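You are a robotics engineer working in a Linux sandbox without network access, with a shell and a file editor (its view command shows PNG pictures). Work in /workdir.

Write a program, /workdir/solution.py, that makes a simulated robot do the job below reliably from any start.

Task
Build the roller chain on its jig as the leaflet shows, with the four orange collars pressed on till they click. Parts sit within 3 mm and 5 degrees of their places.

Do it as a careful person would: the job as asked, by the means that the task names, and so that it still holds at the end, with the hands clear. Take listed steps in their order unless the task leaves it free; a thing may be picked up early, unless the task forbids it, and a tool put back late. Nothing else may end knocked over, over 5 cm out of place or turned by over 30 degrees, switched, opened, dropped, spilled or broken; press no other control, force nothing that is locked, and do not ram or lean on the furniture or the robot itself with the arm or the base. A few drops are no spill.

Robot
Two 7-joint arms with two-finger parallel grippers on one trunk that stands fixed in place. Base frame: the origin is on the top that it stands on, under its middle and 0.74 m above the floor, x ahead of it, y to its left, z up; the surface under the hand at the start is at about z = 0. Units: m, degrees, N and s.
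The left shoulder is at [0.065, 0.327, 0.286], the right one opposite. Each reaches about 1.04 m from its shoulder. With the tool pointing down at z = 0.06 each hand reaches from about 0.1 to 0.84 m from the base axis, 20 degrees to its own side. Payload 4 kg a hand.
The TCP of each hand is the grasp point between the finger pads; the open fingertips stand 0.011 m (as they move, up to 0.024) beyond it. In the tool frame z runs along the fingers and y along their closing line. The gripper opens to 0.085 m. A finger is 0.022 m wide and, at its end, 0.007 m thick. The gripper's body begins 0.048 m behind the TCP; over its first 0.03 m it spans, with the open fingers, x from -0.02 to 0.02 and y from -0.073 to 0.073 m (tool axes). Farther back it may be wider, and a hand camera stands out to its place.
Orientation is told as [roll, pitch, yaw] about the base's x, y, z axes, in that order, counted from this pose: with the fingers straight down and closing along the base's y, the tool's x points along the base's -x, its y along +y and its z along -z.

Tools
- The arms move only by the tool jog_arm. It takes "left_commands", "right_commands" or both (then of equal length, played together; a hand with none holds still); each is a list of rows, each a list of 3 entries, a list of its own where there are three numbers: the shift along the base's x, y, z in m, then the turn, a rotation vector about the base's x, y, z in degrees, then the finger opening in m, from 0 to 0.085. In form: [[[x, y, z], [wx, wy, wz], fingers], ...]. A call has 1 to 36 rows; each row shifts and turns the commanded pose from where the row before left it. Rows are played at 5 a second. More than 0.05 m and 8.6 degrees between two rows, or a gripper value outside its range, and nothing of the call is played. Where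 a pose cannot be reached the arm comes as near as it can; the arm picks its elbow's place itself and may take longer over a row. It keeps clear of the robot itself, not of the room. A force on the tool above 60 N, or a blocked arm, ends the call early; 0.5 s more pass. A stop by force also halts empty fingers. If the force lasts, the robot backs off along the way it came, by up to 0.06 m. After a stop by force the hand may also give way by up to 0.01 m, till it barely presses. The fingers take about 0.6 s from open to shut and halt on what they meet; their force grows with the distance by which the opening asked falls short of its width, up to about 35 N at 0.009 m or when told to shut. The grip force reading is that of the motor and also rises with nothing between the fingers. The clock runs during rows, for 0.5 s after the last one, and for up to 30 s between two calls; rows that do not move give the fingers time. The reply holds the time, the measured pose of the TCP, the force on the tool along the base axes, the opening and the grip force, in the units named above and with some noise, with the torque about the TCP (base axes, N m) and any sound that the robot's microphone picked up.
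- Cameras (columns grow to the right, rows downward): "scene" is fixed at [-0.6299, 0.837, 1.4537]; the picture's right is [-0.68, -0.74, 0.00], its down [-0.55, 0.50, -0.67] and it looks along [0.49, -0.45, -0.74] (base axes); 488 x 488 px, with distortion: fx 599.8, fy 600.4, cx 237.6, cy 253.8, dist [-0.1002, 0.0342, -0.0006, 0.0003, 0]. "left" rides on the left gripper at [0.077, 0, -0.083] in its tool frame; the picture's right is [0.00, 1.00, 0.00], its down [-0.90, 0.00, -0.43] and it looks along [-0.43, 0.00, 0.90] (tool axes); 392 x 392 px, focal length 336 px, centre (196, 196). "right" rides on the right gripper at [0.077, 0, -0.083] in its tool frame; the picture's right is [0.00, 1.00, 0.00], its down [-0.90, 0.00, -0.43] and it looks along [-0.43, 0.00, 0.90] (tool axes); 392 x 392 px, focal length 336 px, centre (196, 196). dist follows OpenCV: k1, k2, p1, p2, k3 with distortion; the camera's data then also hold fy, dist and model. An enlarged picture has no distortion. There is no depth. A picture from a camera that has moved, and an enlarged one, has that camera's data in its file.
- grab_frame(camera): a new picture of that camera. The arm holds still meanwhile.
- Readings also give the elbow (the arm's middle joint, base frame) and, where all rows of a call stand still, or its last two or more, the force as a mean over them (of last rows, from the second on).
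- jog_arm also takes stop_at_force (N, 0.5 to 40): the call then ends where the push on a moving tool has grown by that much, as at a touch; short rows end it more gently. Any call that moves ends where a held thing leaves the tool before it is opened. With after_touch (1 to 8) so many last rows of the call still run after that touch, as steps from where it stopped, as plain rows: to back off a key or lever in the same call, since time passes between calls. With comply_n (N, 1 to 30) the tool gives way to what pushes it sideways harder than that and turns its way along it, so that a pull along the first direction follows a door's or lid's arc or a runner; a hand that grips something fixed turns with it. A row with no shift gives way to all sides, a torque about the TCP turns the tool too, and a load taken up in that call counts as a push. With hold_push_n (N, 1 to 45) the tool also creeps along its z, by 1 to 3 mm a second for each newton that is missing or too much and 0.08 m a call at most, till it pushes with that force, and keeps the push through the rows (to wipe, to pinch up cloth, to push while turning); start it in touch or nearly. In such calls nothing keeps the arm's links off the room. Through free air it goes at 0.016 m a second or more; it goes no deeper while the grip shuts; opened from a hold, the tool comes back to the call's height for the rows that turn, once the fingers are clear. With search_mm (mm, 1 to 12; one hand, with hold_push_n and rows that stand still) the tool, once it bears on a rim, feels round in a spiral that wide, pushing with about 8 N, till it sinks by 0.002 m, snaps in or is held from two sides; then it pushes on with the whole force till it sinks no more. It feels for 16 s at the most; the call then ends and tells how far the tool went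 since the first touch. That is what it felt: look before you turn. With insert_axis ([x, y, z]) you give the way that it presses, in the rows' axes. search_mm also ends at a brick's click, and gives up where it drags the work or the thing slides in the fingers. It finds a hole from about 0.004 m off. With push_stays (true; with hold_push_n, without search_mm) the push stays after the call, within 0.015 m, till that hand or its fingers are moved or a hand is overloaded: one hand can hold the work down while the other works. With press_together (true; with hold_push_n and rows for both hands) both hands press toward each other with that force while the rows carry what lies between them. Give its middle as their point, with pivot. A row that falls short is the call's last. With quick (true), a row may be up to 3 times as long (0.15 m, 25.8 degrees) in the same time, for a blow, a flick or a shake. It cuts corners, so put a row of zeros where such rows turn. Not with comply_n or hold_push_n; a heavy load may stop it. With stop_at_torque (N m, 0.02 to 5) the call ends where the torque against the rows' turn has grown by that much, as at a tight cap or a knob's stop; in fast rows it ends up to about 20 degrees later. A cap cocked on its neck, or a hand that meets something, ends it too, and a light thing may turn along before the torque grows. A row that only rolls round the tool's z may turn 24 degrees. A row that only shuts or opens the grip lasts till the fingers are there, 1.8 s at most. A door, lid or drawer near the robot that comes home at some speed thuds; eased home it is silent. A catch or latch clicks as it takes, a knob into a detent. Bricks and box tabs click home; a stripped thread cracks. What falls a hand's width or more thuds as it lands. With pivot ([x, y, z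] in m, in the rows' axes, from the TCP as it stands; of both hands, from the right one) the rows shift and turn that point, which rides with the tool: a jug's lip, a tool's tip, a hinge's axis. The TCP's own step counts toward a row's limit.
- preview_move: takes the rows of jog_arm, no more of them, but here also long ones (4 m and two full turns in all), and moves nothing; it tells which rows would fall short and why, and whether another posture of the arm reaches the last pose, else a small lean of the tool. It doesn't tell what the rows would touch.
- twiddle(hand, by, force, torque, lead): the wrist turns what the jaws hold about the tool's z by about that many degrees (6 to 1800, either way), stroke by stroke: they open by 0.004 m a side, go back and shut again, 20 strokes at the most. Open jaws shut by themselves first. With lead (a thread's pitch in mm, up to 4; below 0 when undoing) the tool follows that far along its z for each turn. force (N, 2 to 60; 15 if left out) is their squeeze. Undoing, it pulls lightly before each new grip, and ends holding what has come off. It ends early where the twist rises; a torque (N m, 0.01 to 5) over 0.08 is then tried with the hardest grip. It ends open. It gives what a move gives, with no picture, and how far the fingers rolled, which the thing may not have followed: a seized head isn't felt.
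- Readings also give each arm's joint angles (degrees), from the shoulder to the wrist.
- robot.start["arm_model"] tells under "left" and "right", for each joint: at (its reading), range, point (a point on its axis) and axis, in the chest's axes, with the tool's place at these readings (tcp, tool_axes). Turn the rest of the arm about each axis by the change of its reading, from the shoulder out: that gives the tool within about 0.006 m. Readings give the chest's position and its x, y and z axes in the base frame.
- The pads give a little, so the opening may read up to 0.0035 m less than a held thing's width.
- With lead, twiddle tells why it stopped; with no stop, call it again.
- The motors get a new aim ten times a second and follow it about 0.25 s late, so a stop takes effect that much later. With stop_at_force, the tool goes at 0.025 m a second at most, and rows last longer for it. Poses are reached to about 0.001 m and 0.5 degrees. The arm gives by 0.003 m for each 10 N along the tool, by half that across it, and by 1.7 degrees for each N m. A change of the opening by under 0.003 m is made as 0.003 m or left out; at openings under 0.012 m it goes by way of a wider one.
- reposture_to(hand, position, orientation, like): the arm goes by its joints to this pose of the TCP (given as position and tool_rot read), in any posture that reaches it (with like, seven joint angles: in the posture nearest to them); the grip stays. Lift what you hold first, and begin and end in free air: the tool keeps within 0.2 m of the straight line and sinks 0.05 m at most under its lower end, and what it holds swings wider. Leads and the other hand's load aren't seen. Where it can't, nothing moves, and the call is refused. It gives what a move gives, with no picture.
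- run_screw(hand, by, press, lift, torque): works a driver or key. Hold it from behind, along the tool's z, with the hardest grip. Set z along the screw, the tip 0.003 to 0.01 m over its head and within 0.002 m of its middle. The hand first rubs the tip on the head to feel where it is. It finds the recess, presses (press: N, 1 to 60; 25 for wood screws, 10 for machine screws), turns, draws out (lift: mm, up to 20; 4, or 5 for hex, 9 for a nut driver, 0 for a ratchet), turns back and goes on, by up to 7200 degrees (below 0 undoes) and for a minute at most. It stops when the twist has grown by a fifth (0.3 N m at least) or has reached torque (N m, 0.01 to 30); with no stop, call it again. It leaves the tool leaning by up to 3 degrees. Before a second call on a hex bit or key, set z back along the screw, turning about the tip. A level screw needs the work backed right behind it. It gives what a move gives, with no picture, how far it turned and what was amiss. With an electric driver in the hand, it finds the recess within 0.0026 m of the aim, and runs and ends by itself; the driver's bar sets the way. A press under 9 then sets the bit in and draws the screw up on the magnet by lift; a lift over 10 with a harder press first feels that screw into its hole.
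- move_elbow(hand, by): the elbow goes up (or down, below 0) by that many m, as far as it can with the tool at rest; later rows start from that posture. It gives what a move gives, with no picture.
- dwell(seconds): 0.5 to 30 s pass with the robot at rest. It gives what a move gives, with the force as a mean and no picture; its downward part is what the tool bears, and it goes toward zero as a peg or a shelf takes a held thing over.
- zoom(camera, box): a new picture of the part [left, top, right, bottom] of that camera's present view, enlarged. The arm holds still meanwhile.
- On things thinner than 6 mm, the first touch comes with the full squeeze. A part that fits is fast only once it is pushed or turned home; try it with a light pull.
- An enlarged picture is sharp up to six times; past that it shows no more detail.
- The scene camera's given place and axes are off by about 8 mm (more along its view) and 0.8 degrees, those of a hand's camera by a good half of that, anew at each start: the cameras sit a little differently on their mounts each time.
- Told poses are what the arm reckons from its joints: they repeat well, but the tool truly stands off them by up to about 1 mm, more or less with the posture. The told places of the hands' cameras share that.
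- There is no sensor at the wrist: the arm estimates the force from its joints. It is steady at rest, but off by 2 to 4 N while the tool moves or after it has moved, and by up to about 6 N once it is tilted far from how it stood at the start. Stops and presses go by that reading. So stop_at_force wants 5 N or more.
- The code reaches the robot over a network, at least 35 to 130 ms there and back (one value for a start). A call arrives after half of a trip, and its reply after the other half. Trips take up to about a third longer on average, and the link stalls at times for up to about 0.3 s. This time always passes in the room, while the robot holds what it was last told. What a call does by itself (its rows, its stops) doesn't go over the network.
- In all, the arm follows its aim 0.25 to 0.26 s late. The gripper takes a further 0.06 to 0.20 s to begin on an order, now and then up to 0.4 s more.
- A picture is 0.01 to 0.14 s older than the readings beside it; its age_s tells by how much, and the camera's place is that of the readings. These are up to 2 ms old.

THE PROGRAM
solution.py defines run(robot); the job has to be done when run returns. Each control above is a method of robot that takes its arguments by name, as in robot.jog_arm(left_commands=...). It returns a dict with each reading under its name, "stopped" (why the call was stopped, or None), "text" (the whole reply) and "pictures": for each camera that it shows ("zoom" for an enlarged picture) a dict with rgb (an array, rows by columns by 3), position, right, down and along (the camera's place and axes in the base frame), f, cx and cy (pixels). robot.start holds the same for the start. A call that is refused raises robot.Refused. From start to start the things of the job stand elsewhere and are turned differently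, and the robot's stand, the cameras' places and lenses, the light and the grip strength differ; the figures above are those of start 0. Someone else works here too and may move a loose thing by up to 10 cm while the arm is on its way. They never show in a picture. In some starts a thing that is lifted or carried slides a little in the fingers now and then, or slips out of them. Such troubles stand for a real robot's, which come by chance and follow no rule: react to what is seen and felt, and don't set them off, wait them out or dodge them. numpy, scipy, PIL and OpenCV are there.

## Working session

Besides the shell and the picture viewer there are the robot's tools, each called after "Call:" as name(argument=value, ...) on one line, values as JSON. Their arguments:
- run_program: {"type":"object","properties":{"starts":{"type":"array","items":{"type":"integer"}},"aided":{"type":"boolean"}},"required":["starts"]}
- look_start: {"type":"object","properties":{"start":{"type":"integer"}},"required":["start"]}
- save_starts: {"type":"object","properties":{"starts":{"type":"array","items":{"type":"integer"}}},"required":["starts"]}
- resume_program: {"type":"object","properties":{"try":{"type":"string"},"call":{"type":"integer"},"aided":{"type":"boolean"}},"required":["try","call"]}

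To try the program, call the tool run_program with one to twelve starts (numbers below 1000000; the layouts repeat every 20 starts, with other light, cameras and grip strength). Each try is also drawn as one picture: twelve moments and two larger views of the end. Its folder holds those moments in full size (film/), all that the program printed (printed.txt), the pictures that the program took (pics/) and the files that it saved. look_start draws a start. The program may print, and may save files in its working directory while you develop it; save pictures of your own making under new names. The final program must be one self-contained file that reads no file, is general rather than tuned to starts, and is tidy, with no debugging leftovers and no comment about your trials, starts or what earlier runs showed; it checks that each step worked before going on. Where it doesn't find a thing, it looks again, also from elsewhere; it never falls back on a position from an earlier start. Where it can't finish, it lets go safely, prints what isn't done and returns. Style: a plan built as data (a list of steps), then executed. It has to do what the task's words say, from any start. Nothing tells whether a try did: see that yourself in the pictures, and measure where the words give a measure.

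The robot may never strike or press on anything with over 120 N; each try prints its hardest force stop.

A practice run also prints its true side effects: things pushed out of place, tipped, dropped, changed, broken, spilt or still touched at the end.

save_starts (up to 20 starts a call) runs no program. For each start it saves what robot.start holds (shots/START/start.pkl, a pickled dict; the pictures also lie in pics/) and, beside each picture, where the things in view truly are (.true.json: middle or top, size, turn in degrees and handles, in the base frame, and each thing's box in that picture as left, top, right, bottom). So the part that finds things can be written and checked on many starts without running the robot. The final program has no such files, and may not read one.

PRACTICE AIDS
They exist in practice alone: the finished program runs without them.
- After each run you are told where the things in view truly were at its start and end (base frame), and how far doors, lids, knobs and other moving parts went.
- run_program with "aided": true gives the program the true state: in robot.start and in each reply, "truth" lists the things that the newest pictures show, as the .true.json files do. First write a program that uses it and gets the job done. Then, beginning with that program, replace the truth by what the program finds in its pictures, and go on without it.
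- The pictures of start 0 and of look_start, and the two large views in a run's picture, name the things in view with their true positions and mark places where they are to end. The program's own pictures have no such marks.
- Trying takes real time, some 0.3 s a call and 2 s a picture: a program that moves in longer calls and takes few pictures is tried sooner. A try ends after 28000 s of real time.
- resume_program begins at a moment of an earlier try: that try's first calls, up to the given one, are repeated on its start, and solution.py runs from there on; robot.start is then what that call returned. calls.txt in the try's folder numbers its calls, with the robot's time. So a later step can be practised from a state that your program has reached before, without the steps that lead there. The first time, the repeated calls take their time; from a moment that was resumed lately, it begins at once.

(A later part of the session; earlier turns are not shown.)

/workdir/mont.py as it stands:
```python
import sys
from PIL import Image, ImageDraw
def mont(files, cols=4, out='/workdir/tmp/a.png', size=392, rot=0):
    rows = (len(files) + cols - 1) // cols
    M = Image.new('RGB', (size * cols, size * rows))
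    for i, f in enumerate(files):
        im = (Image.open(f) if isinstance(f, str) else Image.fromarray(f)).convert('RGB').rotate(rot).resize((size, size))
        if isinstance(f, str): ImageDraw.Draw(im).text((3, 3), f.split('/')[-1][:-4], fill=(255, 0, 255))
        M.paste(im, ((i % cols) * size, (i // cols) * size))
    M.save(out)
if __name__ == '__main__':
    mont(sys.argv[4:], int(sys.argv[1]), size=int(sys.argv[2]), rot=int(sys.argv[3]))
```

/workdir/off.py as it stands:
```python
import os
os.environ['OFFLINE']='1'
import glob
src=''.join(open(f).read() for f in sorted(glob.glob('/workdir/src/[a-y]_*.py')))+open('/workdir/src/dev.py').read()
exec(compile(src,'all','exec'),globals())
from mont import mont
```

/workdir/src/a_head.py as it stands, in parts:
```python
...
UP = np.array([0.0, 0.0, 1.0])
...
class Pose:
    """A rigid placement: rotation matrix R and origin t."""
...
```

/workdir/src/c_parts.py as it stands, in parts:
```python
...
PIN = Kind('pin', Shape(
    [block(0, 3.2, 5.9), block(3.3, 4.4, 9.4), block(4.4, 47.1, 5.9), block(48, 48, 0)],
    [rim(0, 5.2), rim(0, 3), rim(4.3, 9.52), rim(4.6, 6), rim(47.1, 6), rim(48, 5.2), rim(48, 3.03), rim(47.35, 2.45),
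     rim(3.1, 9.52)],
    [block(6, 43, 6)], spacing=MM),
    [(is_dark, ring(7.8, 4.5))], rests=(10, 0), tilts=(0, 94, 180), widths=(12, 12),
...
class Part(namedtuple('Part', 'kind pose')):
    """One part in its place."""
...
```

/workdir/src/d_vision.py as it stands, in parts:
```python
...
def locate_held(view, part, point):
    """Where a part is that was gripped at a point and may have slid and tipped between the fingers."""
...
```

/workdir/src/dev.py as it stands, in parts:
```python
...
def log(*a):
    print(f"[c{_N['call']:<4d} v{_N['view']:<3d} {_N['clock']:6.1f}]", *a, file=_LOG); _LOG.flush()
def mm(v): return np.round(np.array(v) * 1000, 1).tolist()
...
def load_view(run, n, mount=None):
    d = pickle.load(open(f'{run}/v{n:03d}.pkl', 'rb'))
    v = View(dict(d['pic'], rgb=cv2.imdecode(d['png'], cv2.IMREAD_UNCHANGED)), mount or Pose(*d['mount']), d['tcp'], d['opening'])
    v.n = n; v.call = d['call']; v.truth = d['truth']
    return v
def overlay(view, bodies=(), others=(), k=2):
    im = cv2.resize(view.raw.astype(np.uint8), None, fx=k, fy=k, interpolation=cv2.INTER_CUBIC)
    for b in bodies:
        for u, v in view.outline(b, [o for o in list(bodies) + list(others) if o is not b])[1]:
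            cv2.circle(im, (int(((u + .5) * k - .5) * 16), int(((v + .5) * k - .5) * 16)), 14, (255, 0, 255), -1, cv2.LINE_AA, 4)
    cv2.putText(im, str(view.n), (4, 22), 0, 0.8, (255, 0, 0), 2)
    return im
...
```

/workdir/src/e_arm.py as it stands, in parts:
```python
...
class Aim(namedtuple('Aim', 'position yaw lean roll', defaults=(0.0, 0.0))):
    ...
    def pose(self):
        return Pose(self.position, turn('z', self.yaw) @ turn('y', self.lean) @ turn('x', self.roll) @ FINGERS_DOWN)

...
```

Call:
run_program(starts=[21,23,26,28,30,33,16,17,18,39], aided=true)

```text
start 21: the program ran to its end; ended at 1796 s after 686 calls; force stops 0; side effects: none; picture: runs/020_start21/film.png
truly, at the start (base frame, m): chain jig middle [0.27, 0.32, 0.019], turned -90.0 degrees; chain pin middle [0.236, 0.75, 0.034], turned -106.0 degrees; chain pin middle [0.221, 0.7, 0.034], turned -36.0 degrees; chain pin middle [0.207, 0.65, 0.034], turned 34.0 degrees; chain pin middle [0.192, 0.6, 0.034], turned 104.0 degrees; carrier peg middle [0.281, 0.691, 0.04], turned 74.0 degrees; carrier peg middle [0.262, 0.624, 0.04], turned 74.0 degrees; outer plate middle [0.234, 0.054, 0.022], turned -99.0 degrees; outer plate middle [0.217, -0.057, 0.022], turned -99.0 degrees; outer plate middle [0.293, 0.045, 0.022], turned -99.0 degrees; outer plate middle [0.276, -0.066, 0.022], turned -99.0 degrees; inner link middle [0.377, 0.059, 0.015], turned -81.0 degrees; inner link middle [0.405, -0.093, 0.015], turned -101.0 degrees; inner link middle [0.492, 0.039, 0.015], turned -113.0 degrees; snap collar middle [0.183, 0.765, 0.015], turned 74.0 degrees; snap collar middle [0.168, 0.715, 0.015], turned 74.0 degrees
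truly, at the end (base frame, m): chain jig middle [0.27, 0.32, 0.019], turned -90.0 degrees; chain pin middle [0.27, 0.245, 0.042], turned 120.0 degrees; chain pin middle [0.27, 0.395, 0.042], turned -5.0 degrees; chain pin middle [0.27, 0.295, 0.042], turned 2.0 degrees; chain pin middle [0.27, 0.345, 0.042], turned 104.0 degrees; carrier peg middle [0.27, 0.245, 0.075], turned 73.0 degrees; carrier peg middle [0.178, 0.304, 0.008], turned 18.0 degrees; outer plate middle [0.27, 0.37, 0.025], turned 90.0 degrees; outer plate middle [0.27, 0.37, 0.059], turned 90.0 degrees; outer plate middle [0.27, 0.27, 0.025], turned -90.0 degrees; outer plate middle [0.27, 0.27, 0.059], turned -90.0 degrees; inner link middle [0.27, 0.32, 0.042], turned -90.0 degrees; inner link middle [0.27, 0.42, 0.042], turned -90.0 degrees; inner link middle [0.27, 0.22, 0.042], turned -90.0 degrees; snap collar middle [0.27, 0.245, 0.067], turned -61.0 degrees; snap collar middle [0.27, 0.395, 0.067], turned 102.0 degrees
pin 1: the left arm was stopped: INJECTED drop
pin 4: the left arm was stopped: INJECTED drop
inner link A-1: the inner link is not where it was
upper plate 1-2: the right arm was stopped: INJECTED drop
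upper plate 1-2: the fingers do not hold the outer plate
upper plate 1-2: the fingers do not hold the outer plate
upper plate 1-2: the fingers do not hold the outer plate
upper plate 1-2: the fingers do not hold the outer plate
upper plate 1-2: the fingers do not hold the outer plate
upper plate 1-2: the fingers do not hold the outer plate
upper plate 1-2: the fingers do not hold the outer plate
collar 1: the left arm was stopped: INJECTED drop
collar 4: the left arm was stopped: INJECTED drop
peg 1: the left arm was stopped: INJECTED drop
peg 4: no peg is known that an arm can take
peg 4: no peg is known that an arm can take
peg 4: no peg is known that an arm can take
peg 4: no peg is known that an arm can take
peg 4: no peg is known that an arm can take
peg 4: no peg is known that an arm can take
peg 4: no peg is known that an arm can take
peg 4: no peg is known that an arm can take
peg 4: no peg is known that an arm can take
peg 4: no peg is known that an arm can take
peg 4: no peg is known that an arm can take
peg 4: no peg is known that an arm can take
TROUBLE peg 4 could not be put in place

start 23: the program ran to its end; ended at 2066 s after 723 calls; force stops 0; side effects: none; picture: runs/020_start23/film.png
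truly, at the start (base frame, m): chain jig middle [0.27, 0.02, 0.019], turned -90.0 degrees; chain pin middle [0.245, 0.454, 0.034], turned -67.0 degrees; chain pin middle [0.265, 0.406, 0.034], turned 3.0 degrees; chain pin middle [0.285, 0.358, 0.034], turned 73.0 degrees; chain pin middle [0.305, 0.31, 0.034], turned 143.0 degrees; carrier peg middle [0.317, 0.437, 0.04], turned 113.0 degrees; carrier peg middle [0.344, 0.373, 0.04], turned 113.0 degrees; outer plate middle [0.184, -0.226, 0.022], turned -101.0 degrees; outer plate middle [0.163, -0.336, 0.022], turned -101.0 degrees; outer plate middle [0.243, -0.237, 0.022], turned -101.0 degrees; outer plate middle [0.222, -0.347, 0.022], turned -101.0 degrees; inner link middle [0.357, -0.225, 0.015], turned -106.0 degrees; inner link middle [0.522, -0.23, 0.015], turned -73.0 degrees; inner link middle [0.395, -0.342, 0.015], turned -60.0 degrees; snap collar middle [0.194, 0.432, 0.015], turned 113.0 degrees; snap collar middle [0.214, 0.384, 0.015], turned 113.0 degrees
truly, at the end (base frame, m): chain jig middle [0.27, 0.02, 0.019], turned -90.0 degrees; carrier peg middle [0.271, 0.095, 0.075], turned 109.0 degrees; carrier peg middle [0.27, -0.055, 0.075], turned 113.0 degrees; outer plate middle [0.27, 0.07, 0.059], turned -90.0 degrees; outer plate middle [0.27, -0.03, 0.059], turned -90.0 degrees; inner link middle [0.27, -0.08, 0.042], turned -90.0 degrees; inner link middle [0.27, 0.12, 0.042], turned 90.0 degrees; snap collar middle [0.27, 0.095, 0.067], turned 126.0 degrees; setting ring middle [0.37, -0.605, 0.009], turned -115.0 degrees; setting ring middle [0.27, -0.62, 0.009], turned -65.0 degrees; setting ring middle [0.35, -0.51, 0.009], turned -40.0 degrees; setting ring middle [0.26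, -0.53, 0.009], turned -140.0 degrees; setting ring middle [0.39, -0.69, 0.009], turned -90.0 degrees; pin board middle [0.275, 0.382, 0.018], turned -67.0 degrees; stock tub middle [0.6, 0.475, 0.03], turned -94.0 degrees; stock tub middle [0.6, -0.725, 0.03], turned -87.0 degrees
pin 3: the left arm was stopped: INJECTED drop
pin 4: the left arm was stopped: INJECTED drop
lower plate 1-2: the outer plate is not where it was
lower plate 1-2: the left arm was stopped: stopped in row 7 (left hand): the held thing left the tool; the commanded pose is now the measured one
lower plate 1-2: the outer plate is not where it was
inner link 2-3: the right arm was stopped: INJECTED drop
inner link 4-B: the right arm was stopped: INJECTED drop
upper plate 3-4: the outer plate did not go home
upper plate 3-4: the outer plate did not go home
upper plate 3-4: the outer plate did not go home
collar 3: the left arm was stopped: INJECTED drop
collar 4: the left arm was stopped: INJECTED drop
peg 4: the left arm was stopped: INJECTED drop

start 26: the program ran to its end; ended at 1183 s after 555 calls; force stops 0; side effects: none; picture: runs/020_start26/film.png
truly, at the start (base frame, m): chain jig middle [0.27, 0.32, 0.019], turned -90.0 degrees; chain pin middle [0.248, 0.706, 0.034], turned -111.0 degrees; chain pin middle [0.229, 0.657, 0.034], turned -41.0 degrees; chain pin middle [0.211, 0.608, 0.034], turned 29.0 degrees; chain pin middle [0.192, 0.56, 0.034], turned 99.0 degrees; carrier peg middle [0.288, 0.644, 0.04], turned 69.0 degrees; carrier peg middle [0.263, 0.579, 0.04], turned 69.0 degrees; outer plate middle [0.268, 0.013, 0.022], turned -90.0 degrees; outer plate middle [0.268, -0.099, 0.022], turned -90.0 degrees; outer plate middle [0.328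, 0.013, 0.022], turned -90.0 degrees; outer plate middle [0.328, -0.099, 0.022], turned -90.0 degrees; inner link middle [0.395, 0.152, 0.015], turned -84.0 degrees; inner link middle [0.424, -0.088, 0.015], turned -117.0 degrees; inner link middle [0.481, 0.018, 0.015], turned -105.0 degrees; snap collar middle [0.197, 0.725, 0.015], turned 69.0 degrees; snap collar middle [0.178, 0.677, 0.015], turned 69.0 degrees
truly, at the end (base frame, m): chain jig middle [0.27, 0.32, 0.019], turned -90.0 degrees; chain pin middle [0.27, 0.345, 0.042], turned -113.0 degrees; chain pin middle [0.27, 0.295, 0.042], turned -55.0 degrees; chain pin middle [0.27, 0.395, 0.042], turned -46.0 degrees; chain pin middle [0.27, 0.245, 0.042], turned 55.0 degrees; carrier peg middle [0.27, 0.395, 0.075], turned 114.0 degrees; carrier peg middle [0.27, 0.245, 0.075], turned 50.0 degrees; outer plate middle [0.27, 0.37, 0.059], turned -90.0 degrees; outer plate middle [0.27, 0.27, 0.059], turned 90.0 degrees; inner link middle [0.27, 0.22, 0.042], turned -90.0 degrees; inner link middle [0.27, 0.32, 0.042], turned -90.0 degrees; inner link middle [0.27, 0.42, 0.042], turned -90.0 degrees; snap collar middle [0.27, 0.395, 0.067], turned -37.0 degrees; snap collar middle [0.27, 0.345, 0.067], turned 39.0 degrees; snap collar middle [0.27, 0.295, 0.067], turned 38.0 degrees; snap collar middle [0.27, 0.245, 0.067], turned 27.0 degrees
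pin 2: the pin did not go home
pin 4: the pin did not go home
lower plate 1-2: the left arm was stopped: INJECTED drop
inner link A-1: the inner link is not where it was
upper plate 1-2: the fingers do not hold the outer plate
upper plate 1-2: the left arm was stopped: stopped in row 7 (left hand): the held thing left the tool; the commanded pose is now the measured one
collar 1: the left arm was stopped: INJECTED drop
peg 1: the left arm was stopped: INJECTED drop

start 28: the program ran to its end; ended at 1565 s after 658 calls; force stops 0; side effects: none; picture: runs/020_start28/film.png
truly, at the start (base frame, m): chain jig middle [0.27, 0.32, 0.019], turned -90.0 degrees; chain pin middle [0.279, 0.708, 0.034], turned -122.0 degrees; chain pin middle [0.251, 0.663, 0.034], turned -52.0 degrees; chain pin middle [0.224, 0.619, 0.034], turned 18.0 degrees; chain pin middle [0.196, 0.575, 0.034], turned 88.0 degrees; carrier peg middle [0.307, 0.639, 0.04], turned 58.0 degrees; carrier peg middle [0.27, 0.58, 0.04], turned 58.0 degrees; outer plate middle [0.129, 0.051, 0.022], turned -57.0 degrees; outer plate middle [0.19, -0.042, 0.022], turned -57.0 degrees; outer plate middle [0.179, 0.084, 0.022], turned -57.0 degrees; outer plate middle [0.24, -0.009, 0.022], turned -57.0 degrees; inner link middle [0.381, 0.092, 0.015], turned -72.0 degrees; inner link middle [0.381, -0.054, 0.015], turned -92.0 degrees; inner link middle [0.494, 0.021, 0.015], turned -70.0 degrees; snap collar middle [0.232, 0.737, 0.015], turned 58.0 degrees; snap collar middle [0.205, 0.693, 0.015], turned 58.0 degrees
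truly, at the end (base frame, m): chain jig middle [0.27, 0.32, 0.019], turned -90.0 degrees; chain pin middle [0.27, 0.245, 0.042], turned 117.0 degrees; chain pin middle [0.27, 0.395, 0.042], turned -68.0 degrees; chain pin middle [0.27, 0.295, 0.042], turned -4.0 degrees; chain pin middle [0.27, 0.345, 0.042], turned 90.0 degrees; carrier peg middle [0.307, 0.639, 0.04], turned 58.0 degrees; carrier peg middle [0.27, 0.58, 0.04], turned 58.0 degrees; outer plate middle [0.271, 0.27, 0.06], turned -90.0 degrees; outer plate middle [0.49, -0.1, 0.002], turned 0.0 degrees; outer plate middle [0.27, 0.37, 0.025], turned 90.0 degrees; outer plate middle [0.27, 0.27, 0.025], turned 90.0 degrees; inner link middle [0.27, 0.42, 0.042], turned 90.0 degrees; inner link middle [0.27, 0.32, 0.042], turned -90.0 degrees; inner link middle [0.29, 0.229, 0.042], turned 141.0 degrees; snap collar middle [0.232, 0.737, 0.015], turned 58.0 degrees; snap collar middle [0.205, 0.693, 0.015], turned 58.0 degrees
pin 1: the left arm was stopped: stopped in row 8 (left hand): the held thing left the tool; the commanded pose is now the measured one
pin 2: the left arm was stopped: INJECTED drop
inner link A-1: the right arm was stopped: INJECTED drop
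inner link 4-B: the left arm was stopped: INJECTED drop
upper plate 1-2: the right arm was stopped: INJECTED drop
upper plate 1-2: the outer plate did not go home
upper plate 1-2: the outer plate did not go home
upper plate 1-2: the outer plate did not go home
upper plate 3-4: the outer plate is not where it was
upper plate 3-4: the fingers do not hold the outer plate
upper plate 3-4: the fingers do not hold the outer plate
TROUBLE upper plate 3-4 could not be put in place

start 30: the program ran to its end; ended at 1892 s after 628 calls; force stops 0; side effects: none; picture: runs/020_start30/film.png
truly, at the start (base frame, m): chain jig middle [0.27, 0.12, 0.019], turned -90.0 degrees; chain pin middle [0.235, 0.507, 0.034], turned -53.0 degrees; chain pin middle [0.267, 0.466, 0.034], turned 17.0 degrees; chain pin middle [0.298, 0.424, 0.034], turned 87.0 degrees; chain pin middle [0.33, 0.383, 0.034], turned 157.0 degrees; carrier peg middle [0.309, 0.509, 0.04], turned 127.0 degrees; carrier peg middle [0.351, 0.453, 0.04], turned 127.0 degrees; outer plate middle [0.112, -0.048, 0.022], turned -81.0 degrees; outer plate middle [0.128, -0.159, 0.022], turned -81.0 degrees; outer plate middle [0.171, -0.039, 0.022], turned -81.0 degrees; outer plate middle [0.188, -0.15, 0.022], turned -81.0 degrees; inner link middle [0.414, -0.082, 0.015], turned -91.0 degrees; inner link middle [0.32, -0.209, 0.015], turned -87.0 degrees; inner link middle [0.391, -0.199, 0.015], turned -80.0 degrees; snap collar middle [0.191, 0.474, 0.015], turned 127.0 degrees; snap collar middle [0.223, 0.432, 0.015], turned 127.0 degrees
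truly, at the end (base frame, m): chain jig middle [0.27, 0.12, 0.019], turned -90.0 degrees; chain pin middle [0.27, 0.195, 0.042], turned 110.0 degrees; carrier peg middle [0.27, 0.045, 0.075], turned 128.0 degrees; carrier peg middle [0.27, 0.195, 0.075], turned 127.0 degrees; outer plate middle [0.27, 0.07, 0.059], turned -90.0 degrees; outer plate middle [0.27, 0.07, 0.025], turned -90.0 degrees; inner link middle [0.27, 0.02, 0.042], turned 90.0 degrees; inner link middle [0.27, 0.12, 0.042], turned -90.0 degrees; snap collar middle [0.27, 0.095, 0.067], turned 126.0 degrees; snap collar middle [0.27, 0.045, 0.067], turned 124.0 degrees; setting ring middle [0.39, -0.59, 0.009], turned -90.0 degrees; setting ring middle [0.27, -0.52, 0.009], turned -65.0 degrees; setting ring middle [0.37, -0.505, 0.009], turned -115.0 degrees; pin board middle [0.282, 0.445, 0.018], turned -53.0 degrees; setting ring middle [0.26, -0.43, 0.009], turned -140.0 degrees; setting ring middle [0.35, -0.41, 0.009], turned -40.0 degrees
pin 1: the left arm was stopped: INJECTED drop
pin 3: the left arm was stopped: INJECTED drop
pin 3: the pin is not where it was
pin 3: the pin is not where it was
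pin 3: the pin is not where it was
lower plate 3-4: the left arm was stopped: INJECTED drop
inner link A-1: the right arm was stopped: stopped in row 5 (right hand): the held thing left the tool; the commanded pose is now the measured one
upper plate 3-4: the left arm was stopped: INJECTED drop
collar 1: the left arm was stopped: INJECTED drop

start 33: the program ran to its end; ended at 694 s after 219 calls; force stops 0; side effects: none; picture: runs/020_start33/film.png
truly, at the start (base frame, m): chain jig middle [0.27, 0.02, 0.019], turned -90.0 degrees; chain pin middle [0.325, 0.456, 0.034], turned -119.0 degrees; chain pin middle [0.299, 0.41, 0.034], turned -49.0 degrees; chain pin middle [0.274, 0.365, 0.034], turned 21.0 degrees; chain pin middle [0.248, 0.32, 0.034], turned 91.0 degrees; carrier peg middle [0.356, 0.389, 0.04], turned 61.0 degrees; carrier peg middle [0.322, 0.328, 0.04], turned 61.0 degrees; outer plate middle [0.209, -0.245, 0.022], turned -100.0 degrees; outer plate middle [0.189, -0.355, 0.022], turned -100.0 degrees; outer plate middle [0.268, -0.255, 0.022], turned -100.0 degrees; outer plate middle [0.249, -0.366, 0.022], turned -100.0 degrees; inner link middle [0.358, -0.215, 0.015], turned -113.0 degrees; inner link middle [0.368, -0.368, 0.015], turned -73.0 degrees; inner link middle [0.495, -0.253, 0.015], turned -108.0 degrees; snap collar middle [0.277, 0.483, 0.015], turned 61.0 degrees; snap collar middle [0.251, 0.437, 0.015], turned 61.0 degrees
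truly, at the end (base frame, m): chain jig middle [0.27, 0.02, 0.019], turned -90.0 degrees; chain pin middle [0.324, 0.399, 0.018], turned 173.0 degrees; chain pin middle [0.27, -0.055, 0.042], turned -49.0 degrees; chain pin middle [0.27, 0.045, 0.042], turned 112.0 degrees; chain pin middle [0.27, -0.005, 0.042], turned 91.0 degrees; carrier peg middle [0.356, 0.389, 0.04], turned 61.0 degrees; carrier peg middle [0.322, 0.328, 0.04], turned 61.0 degrees; outer plate middle [0.209, -0.245, 0.022], turned -100.0 degrees; outer plate middle [0.189, -0.355, 0.022], turned -100.0 degrees; outer plate middle [0.268, -0.255, 0.022], turned -100.0 degrees; outer plate middle [0.249, -0.366, 0.022], turned -100.0 degrees; inner link middle [0.358, -0.215, 0.015], turned -113.0 degrees; inner link middle [0.368, -0.368, 0.015], turned -73.0 degrees; snap collar middle [0.277, 0.483, 0.015], turned 61.0 degrees; snap collar middle [0.251, 0.437, 0.015], turned 61.0 degrees; snap collar middle [0.226, 0.392, 0.015], turned 61.0 degrees
pin 1: the left arm was stopped: INJECTED drop
pin 3: the left arm was stopped: INJECTED drop
pin 4: no pin is known that an arm can take
pin 4: no pin is known that an arm can take
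pin 4: no pin is known that an arm can take
pin 4: no pin is known that an arm can take
pin 4: no pin is known that an arm can take
pin 4: no pin is known that an arm can take
pin 4: no pin is known that an arm can take
pin 4: no pin is known that an arm can take
pin 4: no pin is known that an arm can take
pin 4: no pin is known that an arm can take
pin 4: no pin is known that an arm can take
pin 4: no pin is known that an arm can take
TROUBLE pin 4 could not be put in place

start 16: the program ran to its end; ended at 1372 s after 596 calls; force stops 0; side effects: none; picture: runs/020_start16/film.png
truly, at the start (base frame, m): chain jig middle [0.27, 0.32, 0.019], turned -90.0 degrees; chain pin middle [0.307, 0.725, 0.034], turned -62.0 degrees; chain pin middle [0.332, 0.68, 0.034], turned 8.0 degrees; chain pin middle [0.356, 0.634, 0.034], turned 78.0 degrees; chain pin middle [0.381, 0.588, 0.034], turned 148.0 degrees; carrier peg middle [0.38, 0.716, 0.04], turned 118.0 degrees; carrier peg middle [0.413, 0.654, 0.04], turned 118.0 degrees; outer plate middle [0.186, 0.073, 0.022], turned -124.0 degrees; outer plate middle [0.124, -0.02, 0.022], turned -124.0 degrees; outer plate middle [0.236, 0.04, 0.022], turned -124.0 degrees; outer plate middle [0.174, -0.053, 0.022], turned -124.0 degrees; inner link middle [0.466, 0.119, 0.015], turned -105.0 degrees; inner link middle [0.388, -0.042, 0.015], turned -126.0 degrees; inner link middle [0.403, 0.071, 0.015], turned -82.0 degrees; snap collar middle [0.259, 0.699, 0.015], turned 118.0 degrees; snap collar middle [0.283, 0.654, 0.015], turned 118.0 degrees
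truly, at the end (base frame, m): chain jig middle [0.27, 0.32, 0.019], turned -90.0 degrees; chain pin middle [0.27, 0.295, 0.042], turned -60.0 degrees; chain pin middle [0.27, 0.395, 0.042], turned 19.0 degrees; chain pin middle [0.27, 0.345, 0.042], turned 107.0 degrees; chain pin middle [0.27, 0.245, 0.042], turned 45.0 degrees; carrier peg middle [0.27, 0.245, 0.075], turned 118.0 degrees; carrier peg middle [0.27, 0.395, 0.075], turned 119.0 degrees; outer plate middle [0.27, 0.27, 0.059], turned -90.0 degrees; outer plate middle [0.27, 0.37, 0.059], turned -90.0 degrees; outer plate middle [0.27, 0.27, 0.025], turned -90.0 degrees; outer plate middle [0.27, 0.37, 0.025], turned -90.0 degrees; inner link middle [0.27, 0.42, 0.042], turned -90.0 degrees; inner link middle [0.27, 0.22, 0.042], turned -90.0 degrees; inner link middle [0.27, 0.32, 0.042], turned -90.0 degrees; snap collar middle [0.27, 0.295, 0.067], turned 61.0 degrees; snap collar middle [0.27, 0.345, 0.067], turned 113.0 degrees
pin 2: the left arm was stopped: INJECTED drop
inner link 2-3: the fingers met something beside the inner link
inner link 4-B: the inner link is not where it was
inner link 4-B: the left arm was stopped: INJECTED drop
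collar 1: the left arm was stopped: INJECTED drop
collar 2: the left arm was stopped: INJECTED drop
collar 3: the left arm was stopped: INJECTED drop
collar 4: the left arm was stopped: INJECTED drop

start 17: the program ran to its end; ended at 950 s after 410 calls; force stops 0; side effects: none; picture: runs/020_start17/film.png
truly, at the start (base frame, m): chain jig middle [0.27, 0.02, 0.019], turned -90.0 degrees; chain pin middle [0.294, 0.452, 0.034], turned -67.0 degrees; chain pin middle [0.315, 0.404, 0.034], turned 3.0 degrees; chain pin middle [0.335, 0.356, 0.034], turned 73.0 degrees; chain pin middle [0.356, 0.308, 0.034], turned 143.0 degrees; carrier peg middle [0.366, 0.436, 0.04], turned 113.0 degrees; carrier peg middle [0.394, 0.372, 0.04], turned 113.0 degrees; outer plate middle [0.249, -0.226, 0.022], turned -99.0 degrees; outer plate middle [0.232, -0.337, 0.022], turned -99.0 degrees; outer plate middle [0.309, -0.235, 0.022], turned -99.0 degrees; outer plate middle [0.292, -0.346, 0.022], turned -99.0 degrees; inner link middle [0.38, -0.231, 0.015], turned -86.0 degrees; inner link middle [0.402, -0.345, 0.015], turned -89.0 degrees; inner link middle [0.465, -0.307, 0.015], turned -97.0 degrees; snap collar middle [0.244, 0.43, 0.015], turned 113.0 degrees; snap collar middle [0.264, 0.382, 0.015], turned 113.0 degrees
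truly, at the end (base frame, m): chain jig middle [0.27, 0.02, 0.019], turned -90.0 degrees; chain pin middle [0.27, -0.055, 0.042], turned 113.0 degrees; carrier peg middle [0.27, 0.095, 0.075], turned 109.0 degrees; outer plate middle [0.27, 0.07, 0.025], turned -90.0 degrees; outer plate middle [0.27, 0.07, 0.059], turned -90.0 degrees; inner link middle [0.27, -0.08, 0.042], turned -90.0 degrees; inner link middle [0.271, 0.12, 0.042], turned -90.0 degrees; snap collar middle [0.27, 0.095, 0.067], turned 111.0 degrees; setting ring middle [0.37, -0.605, 0.009], turned -115.0 degrees; setting ring middle [0.27, -0.62, 0.009], turned -65.0 degrees; setting ring middle [0.35, -0.51, 0.009], turned -40.0 degrees; setting ring middle [0.26, -0.53, 0.009], turned -140.0 degrees; setting ring middle [0.39, -0.69, 0.009], turned -90.0 degrees; pin board middle [0.325, 0.38, 0.018], turned -67.0 degrees; stock tub middle [0.6, 0.475, 0.03], turned -94.0 degrees; stock tub middle [0.6, -0.725, 0.03], turned -87.0 degrees
pin 2: the left arm was stopped: INJECTED drop

start 18: the program ran to its end; ended at 1622 s after 653 calls; force stops 0; side effects: none; picture: runs/020_start18/film.png
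truly, at the start (base frame, m): chain jig middle [0.27, 0.32, 0.019], turned -90.0 degrees; chain pin middle [0.292, 0.701, 0.034], turned -80.0 degrees; chain pin middle [0.301, 0.65, 0.034], turned -10.0 degrees; chain pin middle [0.31, 0.599, 0.034], turned 60.0 degrees; chain pin middle [0.319, 0.548, 0.034], turned 130.0 degrees; carrier peg middle [0.359, 0.669, 0.04], turned 100.0 degrees; carrier peg middle [0.371, 0.6, 0.04], turned 100.0 degrees; outer plate middle [0.137, 0.038, 0.022], turned -70.0 degrees; outer plate middle [0.175, -0.067, 0.022], turned -70.0 degrees; inner link middle [0.374, 0.197, 0.015], turned -108.0 degrees; inner link middle [0.371, 0.078, 0.015], turned -95.0 degrees; inner link middle [0.379, -0.024, 0.015], turned -70.0 degrees; snap collar middle [0.238, 0.692, 0.015], turned 100.0 degrees; snap collar middle [0.247, 0.641, 0.015], turned 100.0 degrees; snap collar middle [0.256, 0.589, 0.015], turned 100.0 degrees; snap collar middle [0.265, 0.538, 0.015], turned 100.0 degrees
truly, at the end (base frame, m): chain jig middle [0.27, 0.32, 0.019], turned -90.0 degrees; chain pin middle [0.282, 0.298, 0.054], turned -74.0 degrees; chain pin middle [0.288, 0.247, 0.042], turned -26.0 degrees; chain pin middle [0.27, 0.396, 0.044], turned -43.0 degrees; chain pin middle [0.272, 0.347, 0.05], turned 156.0 degrees; carrier peg middle [0.359, 0.669, 0.04], turned 100.0 degrees; carrier peg middle [0.371, 0.6, 0.04], turned 100.0 degrees; outer plate middle [0.242, 0.273, 0.02], turned -78.0 degrees; outer plate middle [0.272, 0.373, 0.067], turned 95.0 degrees; outer plate middle [0.27, 0.37, 0.031], turned 91.0 degrees; outer plate middle [0.284, 0.271, 0.039], turned 100.0 degrees; inner link middle [0.27, 0.421, 0.045], turned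 -90.0 degrees; inner link middle [0.277, 0.322, 0.053], turned -79.0 degrees; inner link middle [0.364, 0.198, 0.014], turned -98.0 degrees; snap collar middle [0.238, 0.692, 0.015], turned 100.0 degrees; snap collar middle [0.247, 0.641, 0.015], turned 100.0 degrees
pin 1: the left arm was stopped: INJECTED drop
pin 2: the left arm was stopped: INJECTED drop
inner link 4-B: the right arm was stopped: INJECTED drop
upper plate 1-2: the left arm was stopped: INJECTED drop
upper plate 3-4: the outer plate did not go home
upper plate 3-4: upper plate 3-4 is not in its seat
upper plate 3-4: upper plate 3-4 is not in its seat
upper plate 3-4: upper plate 3-4 is not in its seat
upper plate 3-4: upper plate 3-4 is not in its seat
upper plate 3-4: upper plate 3-4 is not in its seat
upper plate 3-4: upper plate 3-4 is not in its seat
upper plate 3-4: the outer plate is not where it was
upper plate 3-4: upper plate 3-4 is not in its seat
upper plate 3-4: upper plate 3-4 is not in its seat
upper plate 3-4: no outer plate is known that an arm can take
upper plate 3-4: no outer plate is known that an arm can take
TROUBLE upper plate 3-4 could not be put in place

start 39: the program ran to its end; ended at 1425 s after 462 calls; force stops 0; side effects: none; picture: runs/020_start39/film.png
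truly, at the start (base frame, m): chain jig middle [0.27, 0.32, 0.019], turned -90.0 degrees; chain pin middle [0.208, 0.718, 0.034], turned -75.0 degrees; chain pin middle [0.222, 0.668, 0.034], turned -5.0 degrees; chain pin middle [0.236, 0.618, 0.034], turned 65.0 degrees; chain pin middle [0.25, 0.568, 0.034], turned 135.0 degrees; carrier peg middle [0.278, 0.693, 0.04], turned 105.0 degrees; carrier peg middle [0.296, 0.625, 0.04], turned 105.0 degrees; outer plate middle [0.198, 0.041, 0.022], turned -112.0 degrees; outer plate middle [0.157, -0.063, 0.022], turned -112.0 degrees; outer plate middle [0.254, 0.019, 0.022], turned -112.0 degrees; outer plate middle [0.213, -0.085, 0.022], turned -112.0 degrees; inner link middle [0.437, 0.154, 0.015], turned -98.0 degrees; inner link middle [0.365, -0.105, 0.015], turned -121.0 degrees; inner link middle [0.36, 0.045, 0.015], turned -119.0 degrees; snap collar middle [0.155, 0.704, 0.015], turned 105.0 degrees; snap collar middle [0.169, 0.654, 0.015], turned 105.0 degrees
truly, at the end (base frame, m): chain jig middle [0.27, 0.32, 0.019], turned -90.0 degrees; chain pin middle [0.27, 0.345, 0.042], turned -74.0 degrees; chain pin middle [0.27, 0.245, 0.042], turned -21.0 degrees; chain pin middle [0.27, 0.295, 0.042], turned 51.0 degrees; carrier peg middle [0.277, 0.693, 0.04], turned 105.0 degrees; carrier peg middle [0.296, 0.625, 0.04], turned 105.0 degrees; outer plate middle [0.27, 0.27, 0.059], turned -90.0 degrees; outer plate middle [0.27, 0.37, 0.059], turned 90.0 degrees; outer plate middle [0.27, 0.37, 0.025], turned 90.0 degrees; outer plate middle [0.27, 0.27, 0.025], turned -90.0 degrees; inner link middle [0.27, 0.32, 0.042], turned -90.0 degrees; inner link middle [0.27, 0.22, 0.042], turned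 90.0 degrees; inner link middle [0.27, 0.42, 0.042], turned -90.0 degrees; snap collar middle [0.27, 0.395, 0.067], turned 61.0 degrees; snap collar middle [0.27, 0.345, 0.067], turned 106.0 degrees; snap collar middle [0.27, 0.295, 0.067], turned 61.0 degrees
pin 4: the left arm was stopped: INJECTED drop
lower plate 3-4: the right arm was stopped: INJECTED drop
inner link 2-3: the right arm was stopped: INJECTED drop
upper plate 3-4: the fingers do not hold the outer plate
collar 4: the left arm was stopped: INJECTED drop
collar 4: no collar is known that an arm can take
collar 4: no collar is known that an arm can take
collar 4: no collar is known that an arm can take
collar 4: no collar is known that an arm can take
collar 4: no collar is known that an arm can take
collar 4: no collar is known that an arm can take
collar 4: no collar is known that an arm can take
collar 4: no collar is known that an arm can take
collar 4: no collar is known that an arm can take
collar 4: no collar is known that an arm can take
collar 4: no collar is known that an arm can take
TROUBLE collar 4 could not be put in place
```

```bash
cd /workdir; cat > lg.sh <<'E'
#!/bin/sh
# lg.sh run 'from step' 'to step'
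sed -n "/STEP $2/,/STEP $3/p" runs/$1/log.txt | grep -v "posture" | sed 's/the commanded pose.*|//; s/np.float64//g; s/  */ /g' | cut -c1-${4:-190}
E
chmod +x lg.sh; ./lg.sh 020_start26 'pin 1' 'lower plate 1-2' | grep -v pinpoint; grep -h "rss" runs/020_*/log.txt
```

```text
[c67 v33 122.2] STEP pin 1 68
[c67 v33 122.2] grasp 10.8 left <[210.5, 609.9, 53.4] y-90.0 l-6.0 r0.0> tilt 0 [0.0, 0.0, 34.0] 12.0 34.0 68
[c72 v35 160.1] at [0.5, -0.2, -0.3] None
[c73 v35 161.7] gripped 12.2 26.5 [-1.8, -0.4, 2.0]
[c74 v35 163.9] seating 7.1 <[270.9, 394.9, 61.7] y-165.3 l-6.1 r-0.1>
[c76 v36 167.8] held 0.71 233 moved [-1.1, 0.6, 1.1] [ 0.3 0.9 -0. ] err[-1.5, -0.3, -1.2] tilt 0
[c77 v37 167.8] support spike 1 0.88 61 [-75.0, -0.1, 35.2] 0.1
[c79 v38 170.7] held 0.73 234 moved [-0.3, 0.0, 0.3] [-0. 0.2 -0. ] err[-1.6, -0.4, -2.3] tilt 1
[c80 v38 172.7] start [0.4, -0.5, 21.5] [0.0, -0.4, -0.1]
[c81 v38 176.6] end [-0.8, -0.2, 0.2] [-3.2, -0.8, -0.2] [0.07, -0.04, 0.05] 12.2 False
[c85 v39 181.4] inspect 0.81 253 [-0.6, -0.1, -0.5] 0.1 -0.0 err[-0.2, 0.1, 0.0] tilt 0
[c85 v39 181.4] STEP pin 2 70
[c85 v39 181.4] grasp 12.2 left <[248.9, 706.8, 53.1] y-165.0 l-9.0 r0.0> tilt 0 [0.0, 0.0, 34.0] 12.0 34.0 71
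[c90 v41 190.7] at [0.6, 0.2, -0.8] None
[c91 v41 192.3] gripped 12.2 27.1 [-0.8, 0.5, 0.3]
[c92 v41 194.5] seating 6.4 <[272.1, 345.8, 61.1] y-165.0 l-8.9 r0.1>
[c94 v42 198.8] held 0.69 234 moved [-0.9, 0.1, 0.9] [-0.2 1.3 0. ] err[-1.7, -0.3, -1.8] tilt 0
[c95 v43 198.8] support spike 2 0.88 61 [-25.2, 0.2, 35.2] 0.1
[c97 v44 206.8] held 0.71 234 moved [-0.2, 0.0, 0.2] [ 0.1 0.3 -0. ] err[-1.7, -0.5, -1.9] tilt 1
[c98 v44 208.9] start [0.5, 0.5, 21.4] [-0.2, -0.6, 0.6]
[c99 v44 211.4] > jog_arm stopped in row 10 (left hand): the force on the tool changed by as much as was asked; [274.3, 346.7, 77.0]
[c99 v44 211.4] end [0.6, 0.3, 15.1] [-0.2, 0.3, 1.7] [-0.02, -0.05, -0.02] 12.2 False
[c99 v44 211.4] RETRY pin 2 the pin did not go home
[c101 v44 215.4] seating 6.8 <[273.7, 346.4, 61.9] y-165.0 l-10.4 r-0.0>
[c103 v45 216.9] held 0.69 234 moved [0.2, -0.0, -0.2] [ 0.1 -0.2 -0. ] err[-1.3, -0.6, -1.4] tilt 1
[c104 v46 216.9] support spike 2 0.88 61 [-25.0, 0.0, 35.1] 0.1
[c106 v47 224.8] held 0.68 234 moved [0.4, -0.0, -0.4] [-0. -0.4 -0. ] err[-1.0, -0.9, -1.4] tilt 1
[c107 v47 231.9] start [-0.2, -0.1, 20.9] [-0.5, -0.4, 0.1]
[c108 v47 235.7] end [-0.6, -0.6, 0.6] [-2.5, 0.1, 1.0] [0.05, 0.02, 0.16] 12.2 False
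[c112 v48 240.6] inspect 0.88 252 [-0.9, -0.2, -0.5] 0.1 -0.0 err[-0.0, 0.2, 0.0] tilt 0
[c112 v48 240.6] STEP pin 3 89
[c112 v48 240.6] grasp 12.1 left <[230.5, 658.1, 53.1] y-165.0 l-9.0 r0.0> tilt 0 [0.0, 0.0, 34.0] 12.0 34.0 90
[c117 v50 249.8] at [0.4, -0.3, -0.5] None
[c118 v50 251.3] gripped 12.2 26.9 [-1.3, -0.3, 1.4]
[c119 v50 253.5] seating 6.4 <[271.9, 294.8, 61.4] y-178.7 l-9.1 r0.1>
[c121 v51 257.9] held 0.71 238 moved [-1.0, 0.6, 0.8] [ 0.2 0.7 -0. ] err[-1.6, 0.4, -1.3] tilt 0
[c122 v52 257.9] support spike 3 0.87 61 [24.9, 0.0, 35.2] 0.1
[c124 v53 260.9] held 0.69 238 moved [-0.1, -0.0, 0.1] [ 0. 0.1 -0. ] err[-1.9, 0.2, -1.6] tilt 0
[c125 v53 268.1] start [-0.1, -0.0, 20.9] [-1.2, -1.0, 0.7]
[c126 v53 271.9] end [-0.9, -0.1, -0.0] [-3.1, -1.8, 1.0] [0.17, -0.28, 0.03] 12.2 False
[c130 v54 276.8] inspect 0.84 254 [-0.7, -0.3, -0.4] 0.1 -0.0 err[0.0, 0.3, 0.0] tilt 0
[c130 v54 276.8] STEP pin 4 96
[c130 v54 276.8] grasp 9.5 left <[192.9, 560.6, 53.6] y-150.0 l-6.0 r0.0> tilt 0 [0.0, 0.0, 34.0] 12.0 34.0 97
[c135 v56 286.3] at [-0.1, 0.5, 0.1] None
[c136 v56 287.7] gripped 12.2 27.3 [0.1, -0.6, 2.8]
[c137 v56 289.9] seating 5.5 <[271.3, 245.3, 62.1] y165.4 l-6.2 r0.2>
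[c139 v57 293.8] held 0.71 234 moved [-0.9, -0.4, 0.6] [-0.3 0.5 0. ] err[-1.5, 0.1, -1.4] tilt 1
[c140 v58 293.8] support spike 4 0.87 62 [75.0, 0.0, 35.2] 0.1
[c142 v59 296.7] held 0.71 235 moved [-0.4, 0.0, 0.5] [ 0. 0.5 -0. ] err[-1.8, 0.6, -1.5] tilt 1
[c143 v59 298.8] start [0.2, 0.5, 20.8] [0.5, -0.9, 1.1]
[c144 v59 301.4] > jog_arm stopped in row 10 (left hand): the force on the tool changed by as much as was asked; [273.5, 245.0, 78.1]
[c144 v59 301.4] end [0.7, 0.5, 15.1] [0.6, -0.7, 2.3] [-0.01, -0.12, 0.15] 12.2 False
[c144 v59 301.4] RETRY pin 4 the pin did not go home
[c146 v59 305.3] seating 5.1 <[272.8, 244.5, 63.0] y165.4 l-7.3 r-0.1>
[c148 v60 306.8] held 0.71 234 moved [0.4, 0.0, -0.5] [ 0.1 -0.4 -0. ] err[-0.9, 0.2, -1.4] tilt 1
[c149 v61 306.8] support spike 4 0.88 62 [75.0, 0.0, 35.2] 0.1
[c151 v62 309.6] held 0.72 234 moved [-0.2, -0.0, 0.2] [ 0. 0.1 -0. ] err[-1.9, 0.4, -1.2] tilt 1
[c152 v62 311.7] start [-0.4, -0.3, 21.4] [0.3, -0.6, 1.8]
[c153 v62 315.5] end [-1.0, 0.3, 0.4] [-3.7, -2.2, 0.7] [0.16, -0.19, -0.07] 12.2 False
[c157 v63 320.4] inspect 0.88 253 [-1.0, 0.2, -1.0] 0.2 0.0 err[0.1, 0.2, 0.0] tilt 0
[c157 v63 320.4] STEP lower plate 1-2 100
[c590  v208 1371.7] rss 242 cpu 491.335821496
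[c409  v144  949.9] rss 235 cpu 305.681161606
[c649  v240 1621.8] rss 240 cpu 850.87262559
[c680  v242 1796.2] rss 242 cpu 804.693395587
[c716  v268 2065.9] rss 236 cpu 1374.254247841
[c552  v199 1182.6] rss 242 cpu 332.882934791
[c654  v234 1564.9] rss 241 cpu 813.356004301
[c623  v226 1891.7] rss 241 cpu 1196.788497796
[c217  v73   694.2] rss 234 cpu 371.036396778
[c458  v158 1425.0] rss 240 cpu 1203.494124594
```

```bash
cd /workdir && cat > t19.py <<'E'
from off import *
ims=[]
for run,n in (('020_start26',42),('020_start26',57),('018_start26',41),('020_start17',36)):
    v=load_view('runs/'+run,n)
    t=min((t for t in v.truth if t['name']=='chain pin'),key=lambda t:math.dist(t['centre'],v.tool.t))
    p=Part(PIN,Pose(np.array(t['centre'])-0.024*UP))
    f=locate_held(v,p,PIN.points[0]); q=Part(PIN,f.pose)
    print(run,n,f.score,mm(q.middle-p.middle),q.pose.tilt, mm(v.tool.t), t)
    ims+=[cv2.resize(v.raw,None,fx=2,fy=2,interpolation=cv2.INTER_CUBIC),overlay(v,[q])]
mont(ims,4,'tmp/a.png',480)
E
python3 t19.py; grep -h "held\|support\|inspect" runs/018_start26/log.txt | head -16 | cut -c1-150; grep mount runs/0{18,20}_start26/log.txt
```

```text
020_start26 42 0.37211032241621395 [-7.4, 15.7, -21.3] 6.250188457088382 [272.3, 345.7, 126.0] {'name': 'chain pin', 'centre': [0.271, 0.345, 0.108], 'size': [0.019, 0.019, 0.048], 'yaw': -111.0, 'tilt': 0, 'foot_top_z': [0.084, 0.132]}
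020_start26 57 0.315722595456502 [-0.9, -6.9, -6.8] 22.171717471577843 [271.4, 245.8, 128.2] {'name': 'chain pin', 'centre': [0.271, 0.246, 0.109], 'size': [0.019, 0.019, 0.048], 'yaw': 54.0, 'tilt': 1, 'foot_top_z': [0.085, 0.133]}
018_start26 41 0.700467175412131 [-1.6, -0.0, -1.7] 0.7645158519851281 [271.5, 345.0, 127.2] {'name': 'chain pin', 'centre': [0.27, 0.344, 0.108], 'size': [0.019, 0.019, 0.048], 'yaw': -41.0, 'tilt': 0, 'foot_top_z': [0.084, 0.132]}
020_start17 36 0.8176406857999309 [0.4, -0.9, -1.9] 0.33215886520145044 [271.0, -55.8, 129.3] {'name': 'chain pin', 'centre': [0.27, -0.055, 0.11], 'size': [0.019, 0.019, 0.048], 'yaw': 114.0, 'tilt': 1, 'foot_top_z': [0.086, 0.134]}
[c71   v36   165.9]    held 0.76 203 moved [-0.9, -0.6, 1.4] [-0.4  0.8  0. ] err[-0.8, -0.6, -1.8] tilt 0
[c72   v37   165.9]    support spike 1 0.88 62 [-75.1, 0.1, 35.2] 0.1
[c74   v38   168.7]    held 0.78 203 moved [0.1, 0.0, -0.1] [ 0. -0. -0.] err[-0.1, 0.0, -1.7] tilt 1
[c80   v39   179.9]    inspect 0.84 219 [-0.8, -0.2, -1.3] 0.2 0.0 err[0.1, 0.3, 0.0] tilt 0
[c89   v42   197.4]    held 0.73 207 moved [-1.0, 0.4, 1.1] [ 0.2  0.9 -0. ] err[-0.9, 0.2, -1.3] tilt 0
[c90   v43   197.4]    support spike 2 0.88 61 [-25.1, 0.1, 35.2] 0.1
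[c92   v44   200.2]    held 0.73 207 moved [-0.1, -0.0, 0.2] [-0.   0.1  0. ] err[-0.4, -0.6, -1.5] tilt 1
[c98   v45   211.2]    inspect 0.82 218 [-0.8, -0.3, -1.1] 0.2 0.0 err[0.1, 0.2, 0.0] tilt 0
[c107  v48   228.4]    held 0.73 206 moved [-0.4, 0.2, 0.7] [ 0.2  0.6 -0. ] err[-0.9, -0.5, -1.1] tilt 0
[c108  v49   228.4]    support spike 3 0.88 61 [25.2, 0.2, 35.2] 0.1
[c110  v50   231.1]    held 0.73 207 moved [-0.1, -0.0, 0.2] [-0.1  0.1  0. ] err[-0.5, -0.4, -0.9] tilt 1
[c116  v51   242.2]    inspect 0.83 219 [-1.0, -0.1, -1.5] 0.3 0.0 err[0.2, -0.1, 0.0] tilt 0
[c125  v54   259.1]    held 0.73 207 moved [-0.8, -0.0, 0.6] [-0.1  0.5  0. ] err[0.0, 0.4, -1.2] tilt 0
[c126  v55   259.1]    support spike 4 0.89 62 [74.9, 0.2, 35.2] 0.1
[c128  v56   261.9]    held 0.75 207 moved [-0.3, -0.0, 0.4] [ 0.   0.2 -0. ] err[-0.9, 0.3, -0.9] tilt 0
[c134  v57   272.9]    inspect 0.88 220 [-0.8, 0.2, -1.3] 0.1 0.0 err[0.2, 0.2, 0.0] tilt 0
runs/018_start26/log.txt:[c40   v23    63.7] mount right [-5.8, 0.9, 8.8] [-0.169  -0.2055 -0.0804] jig [269.4, 320.2, -0.9] -90.1 [0.92 0.91 0.91 0.82 0.96 0.71 0.83]
runs/018_start26/log.txt:[c62   v33   118.8] mount left [-4.0, 0.3, 0.6] [-0.1458 -0.0687  0.0285] jig [270.0, 320.1, -0.7] -89.98 [0.76 0.86 0.86 0.95 0.93 0.87 0.89 0.87 0.63 0.91]
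runs/020_start26/log.txt:[c46   v23    72.3] mount right [-5.9, 1.3, 8.3] [-0.1063 -0.1862 -0.576 ] jig [268.8, 320.1, -0.4] -89.66 [0.93 0.9  0.84 0.95 0.91 0.88 0.84]
runs/020_start26/log.txt:[c67   v33   122.2] mount left [-3.9, 0.4, 0.2] [-0.1632 -0.076  -0.0603] jig [270.0, 320.1, -0.1] -89.93 [0.61 0.78 0.94 0.85 0.85 0.78 0.79 0.72 0.8  0.92]
```

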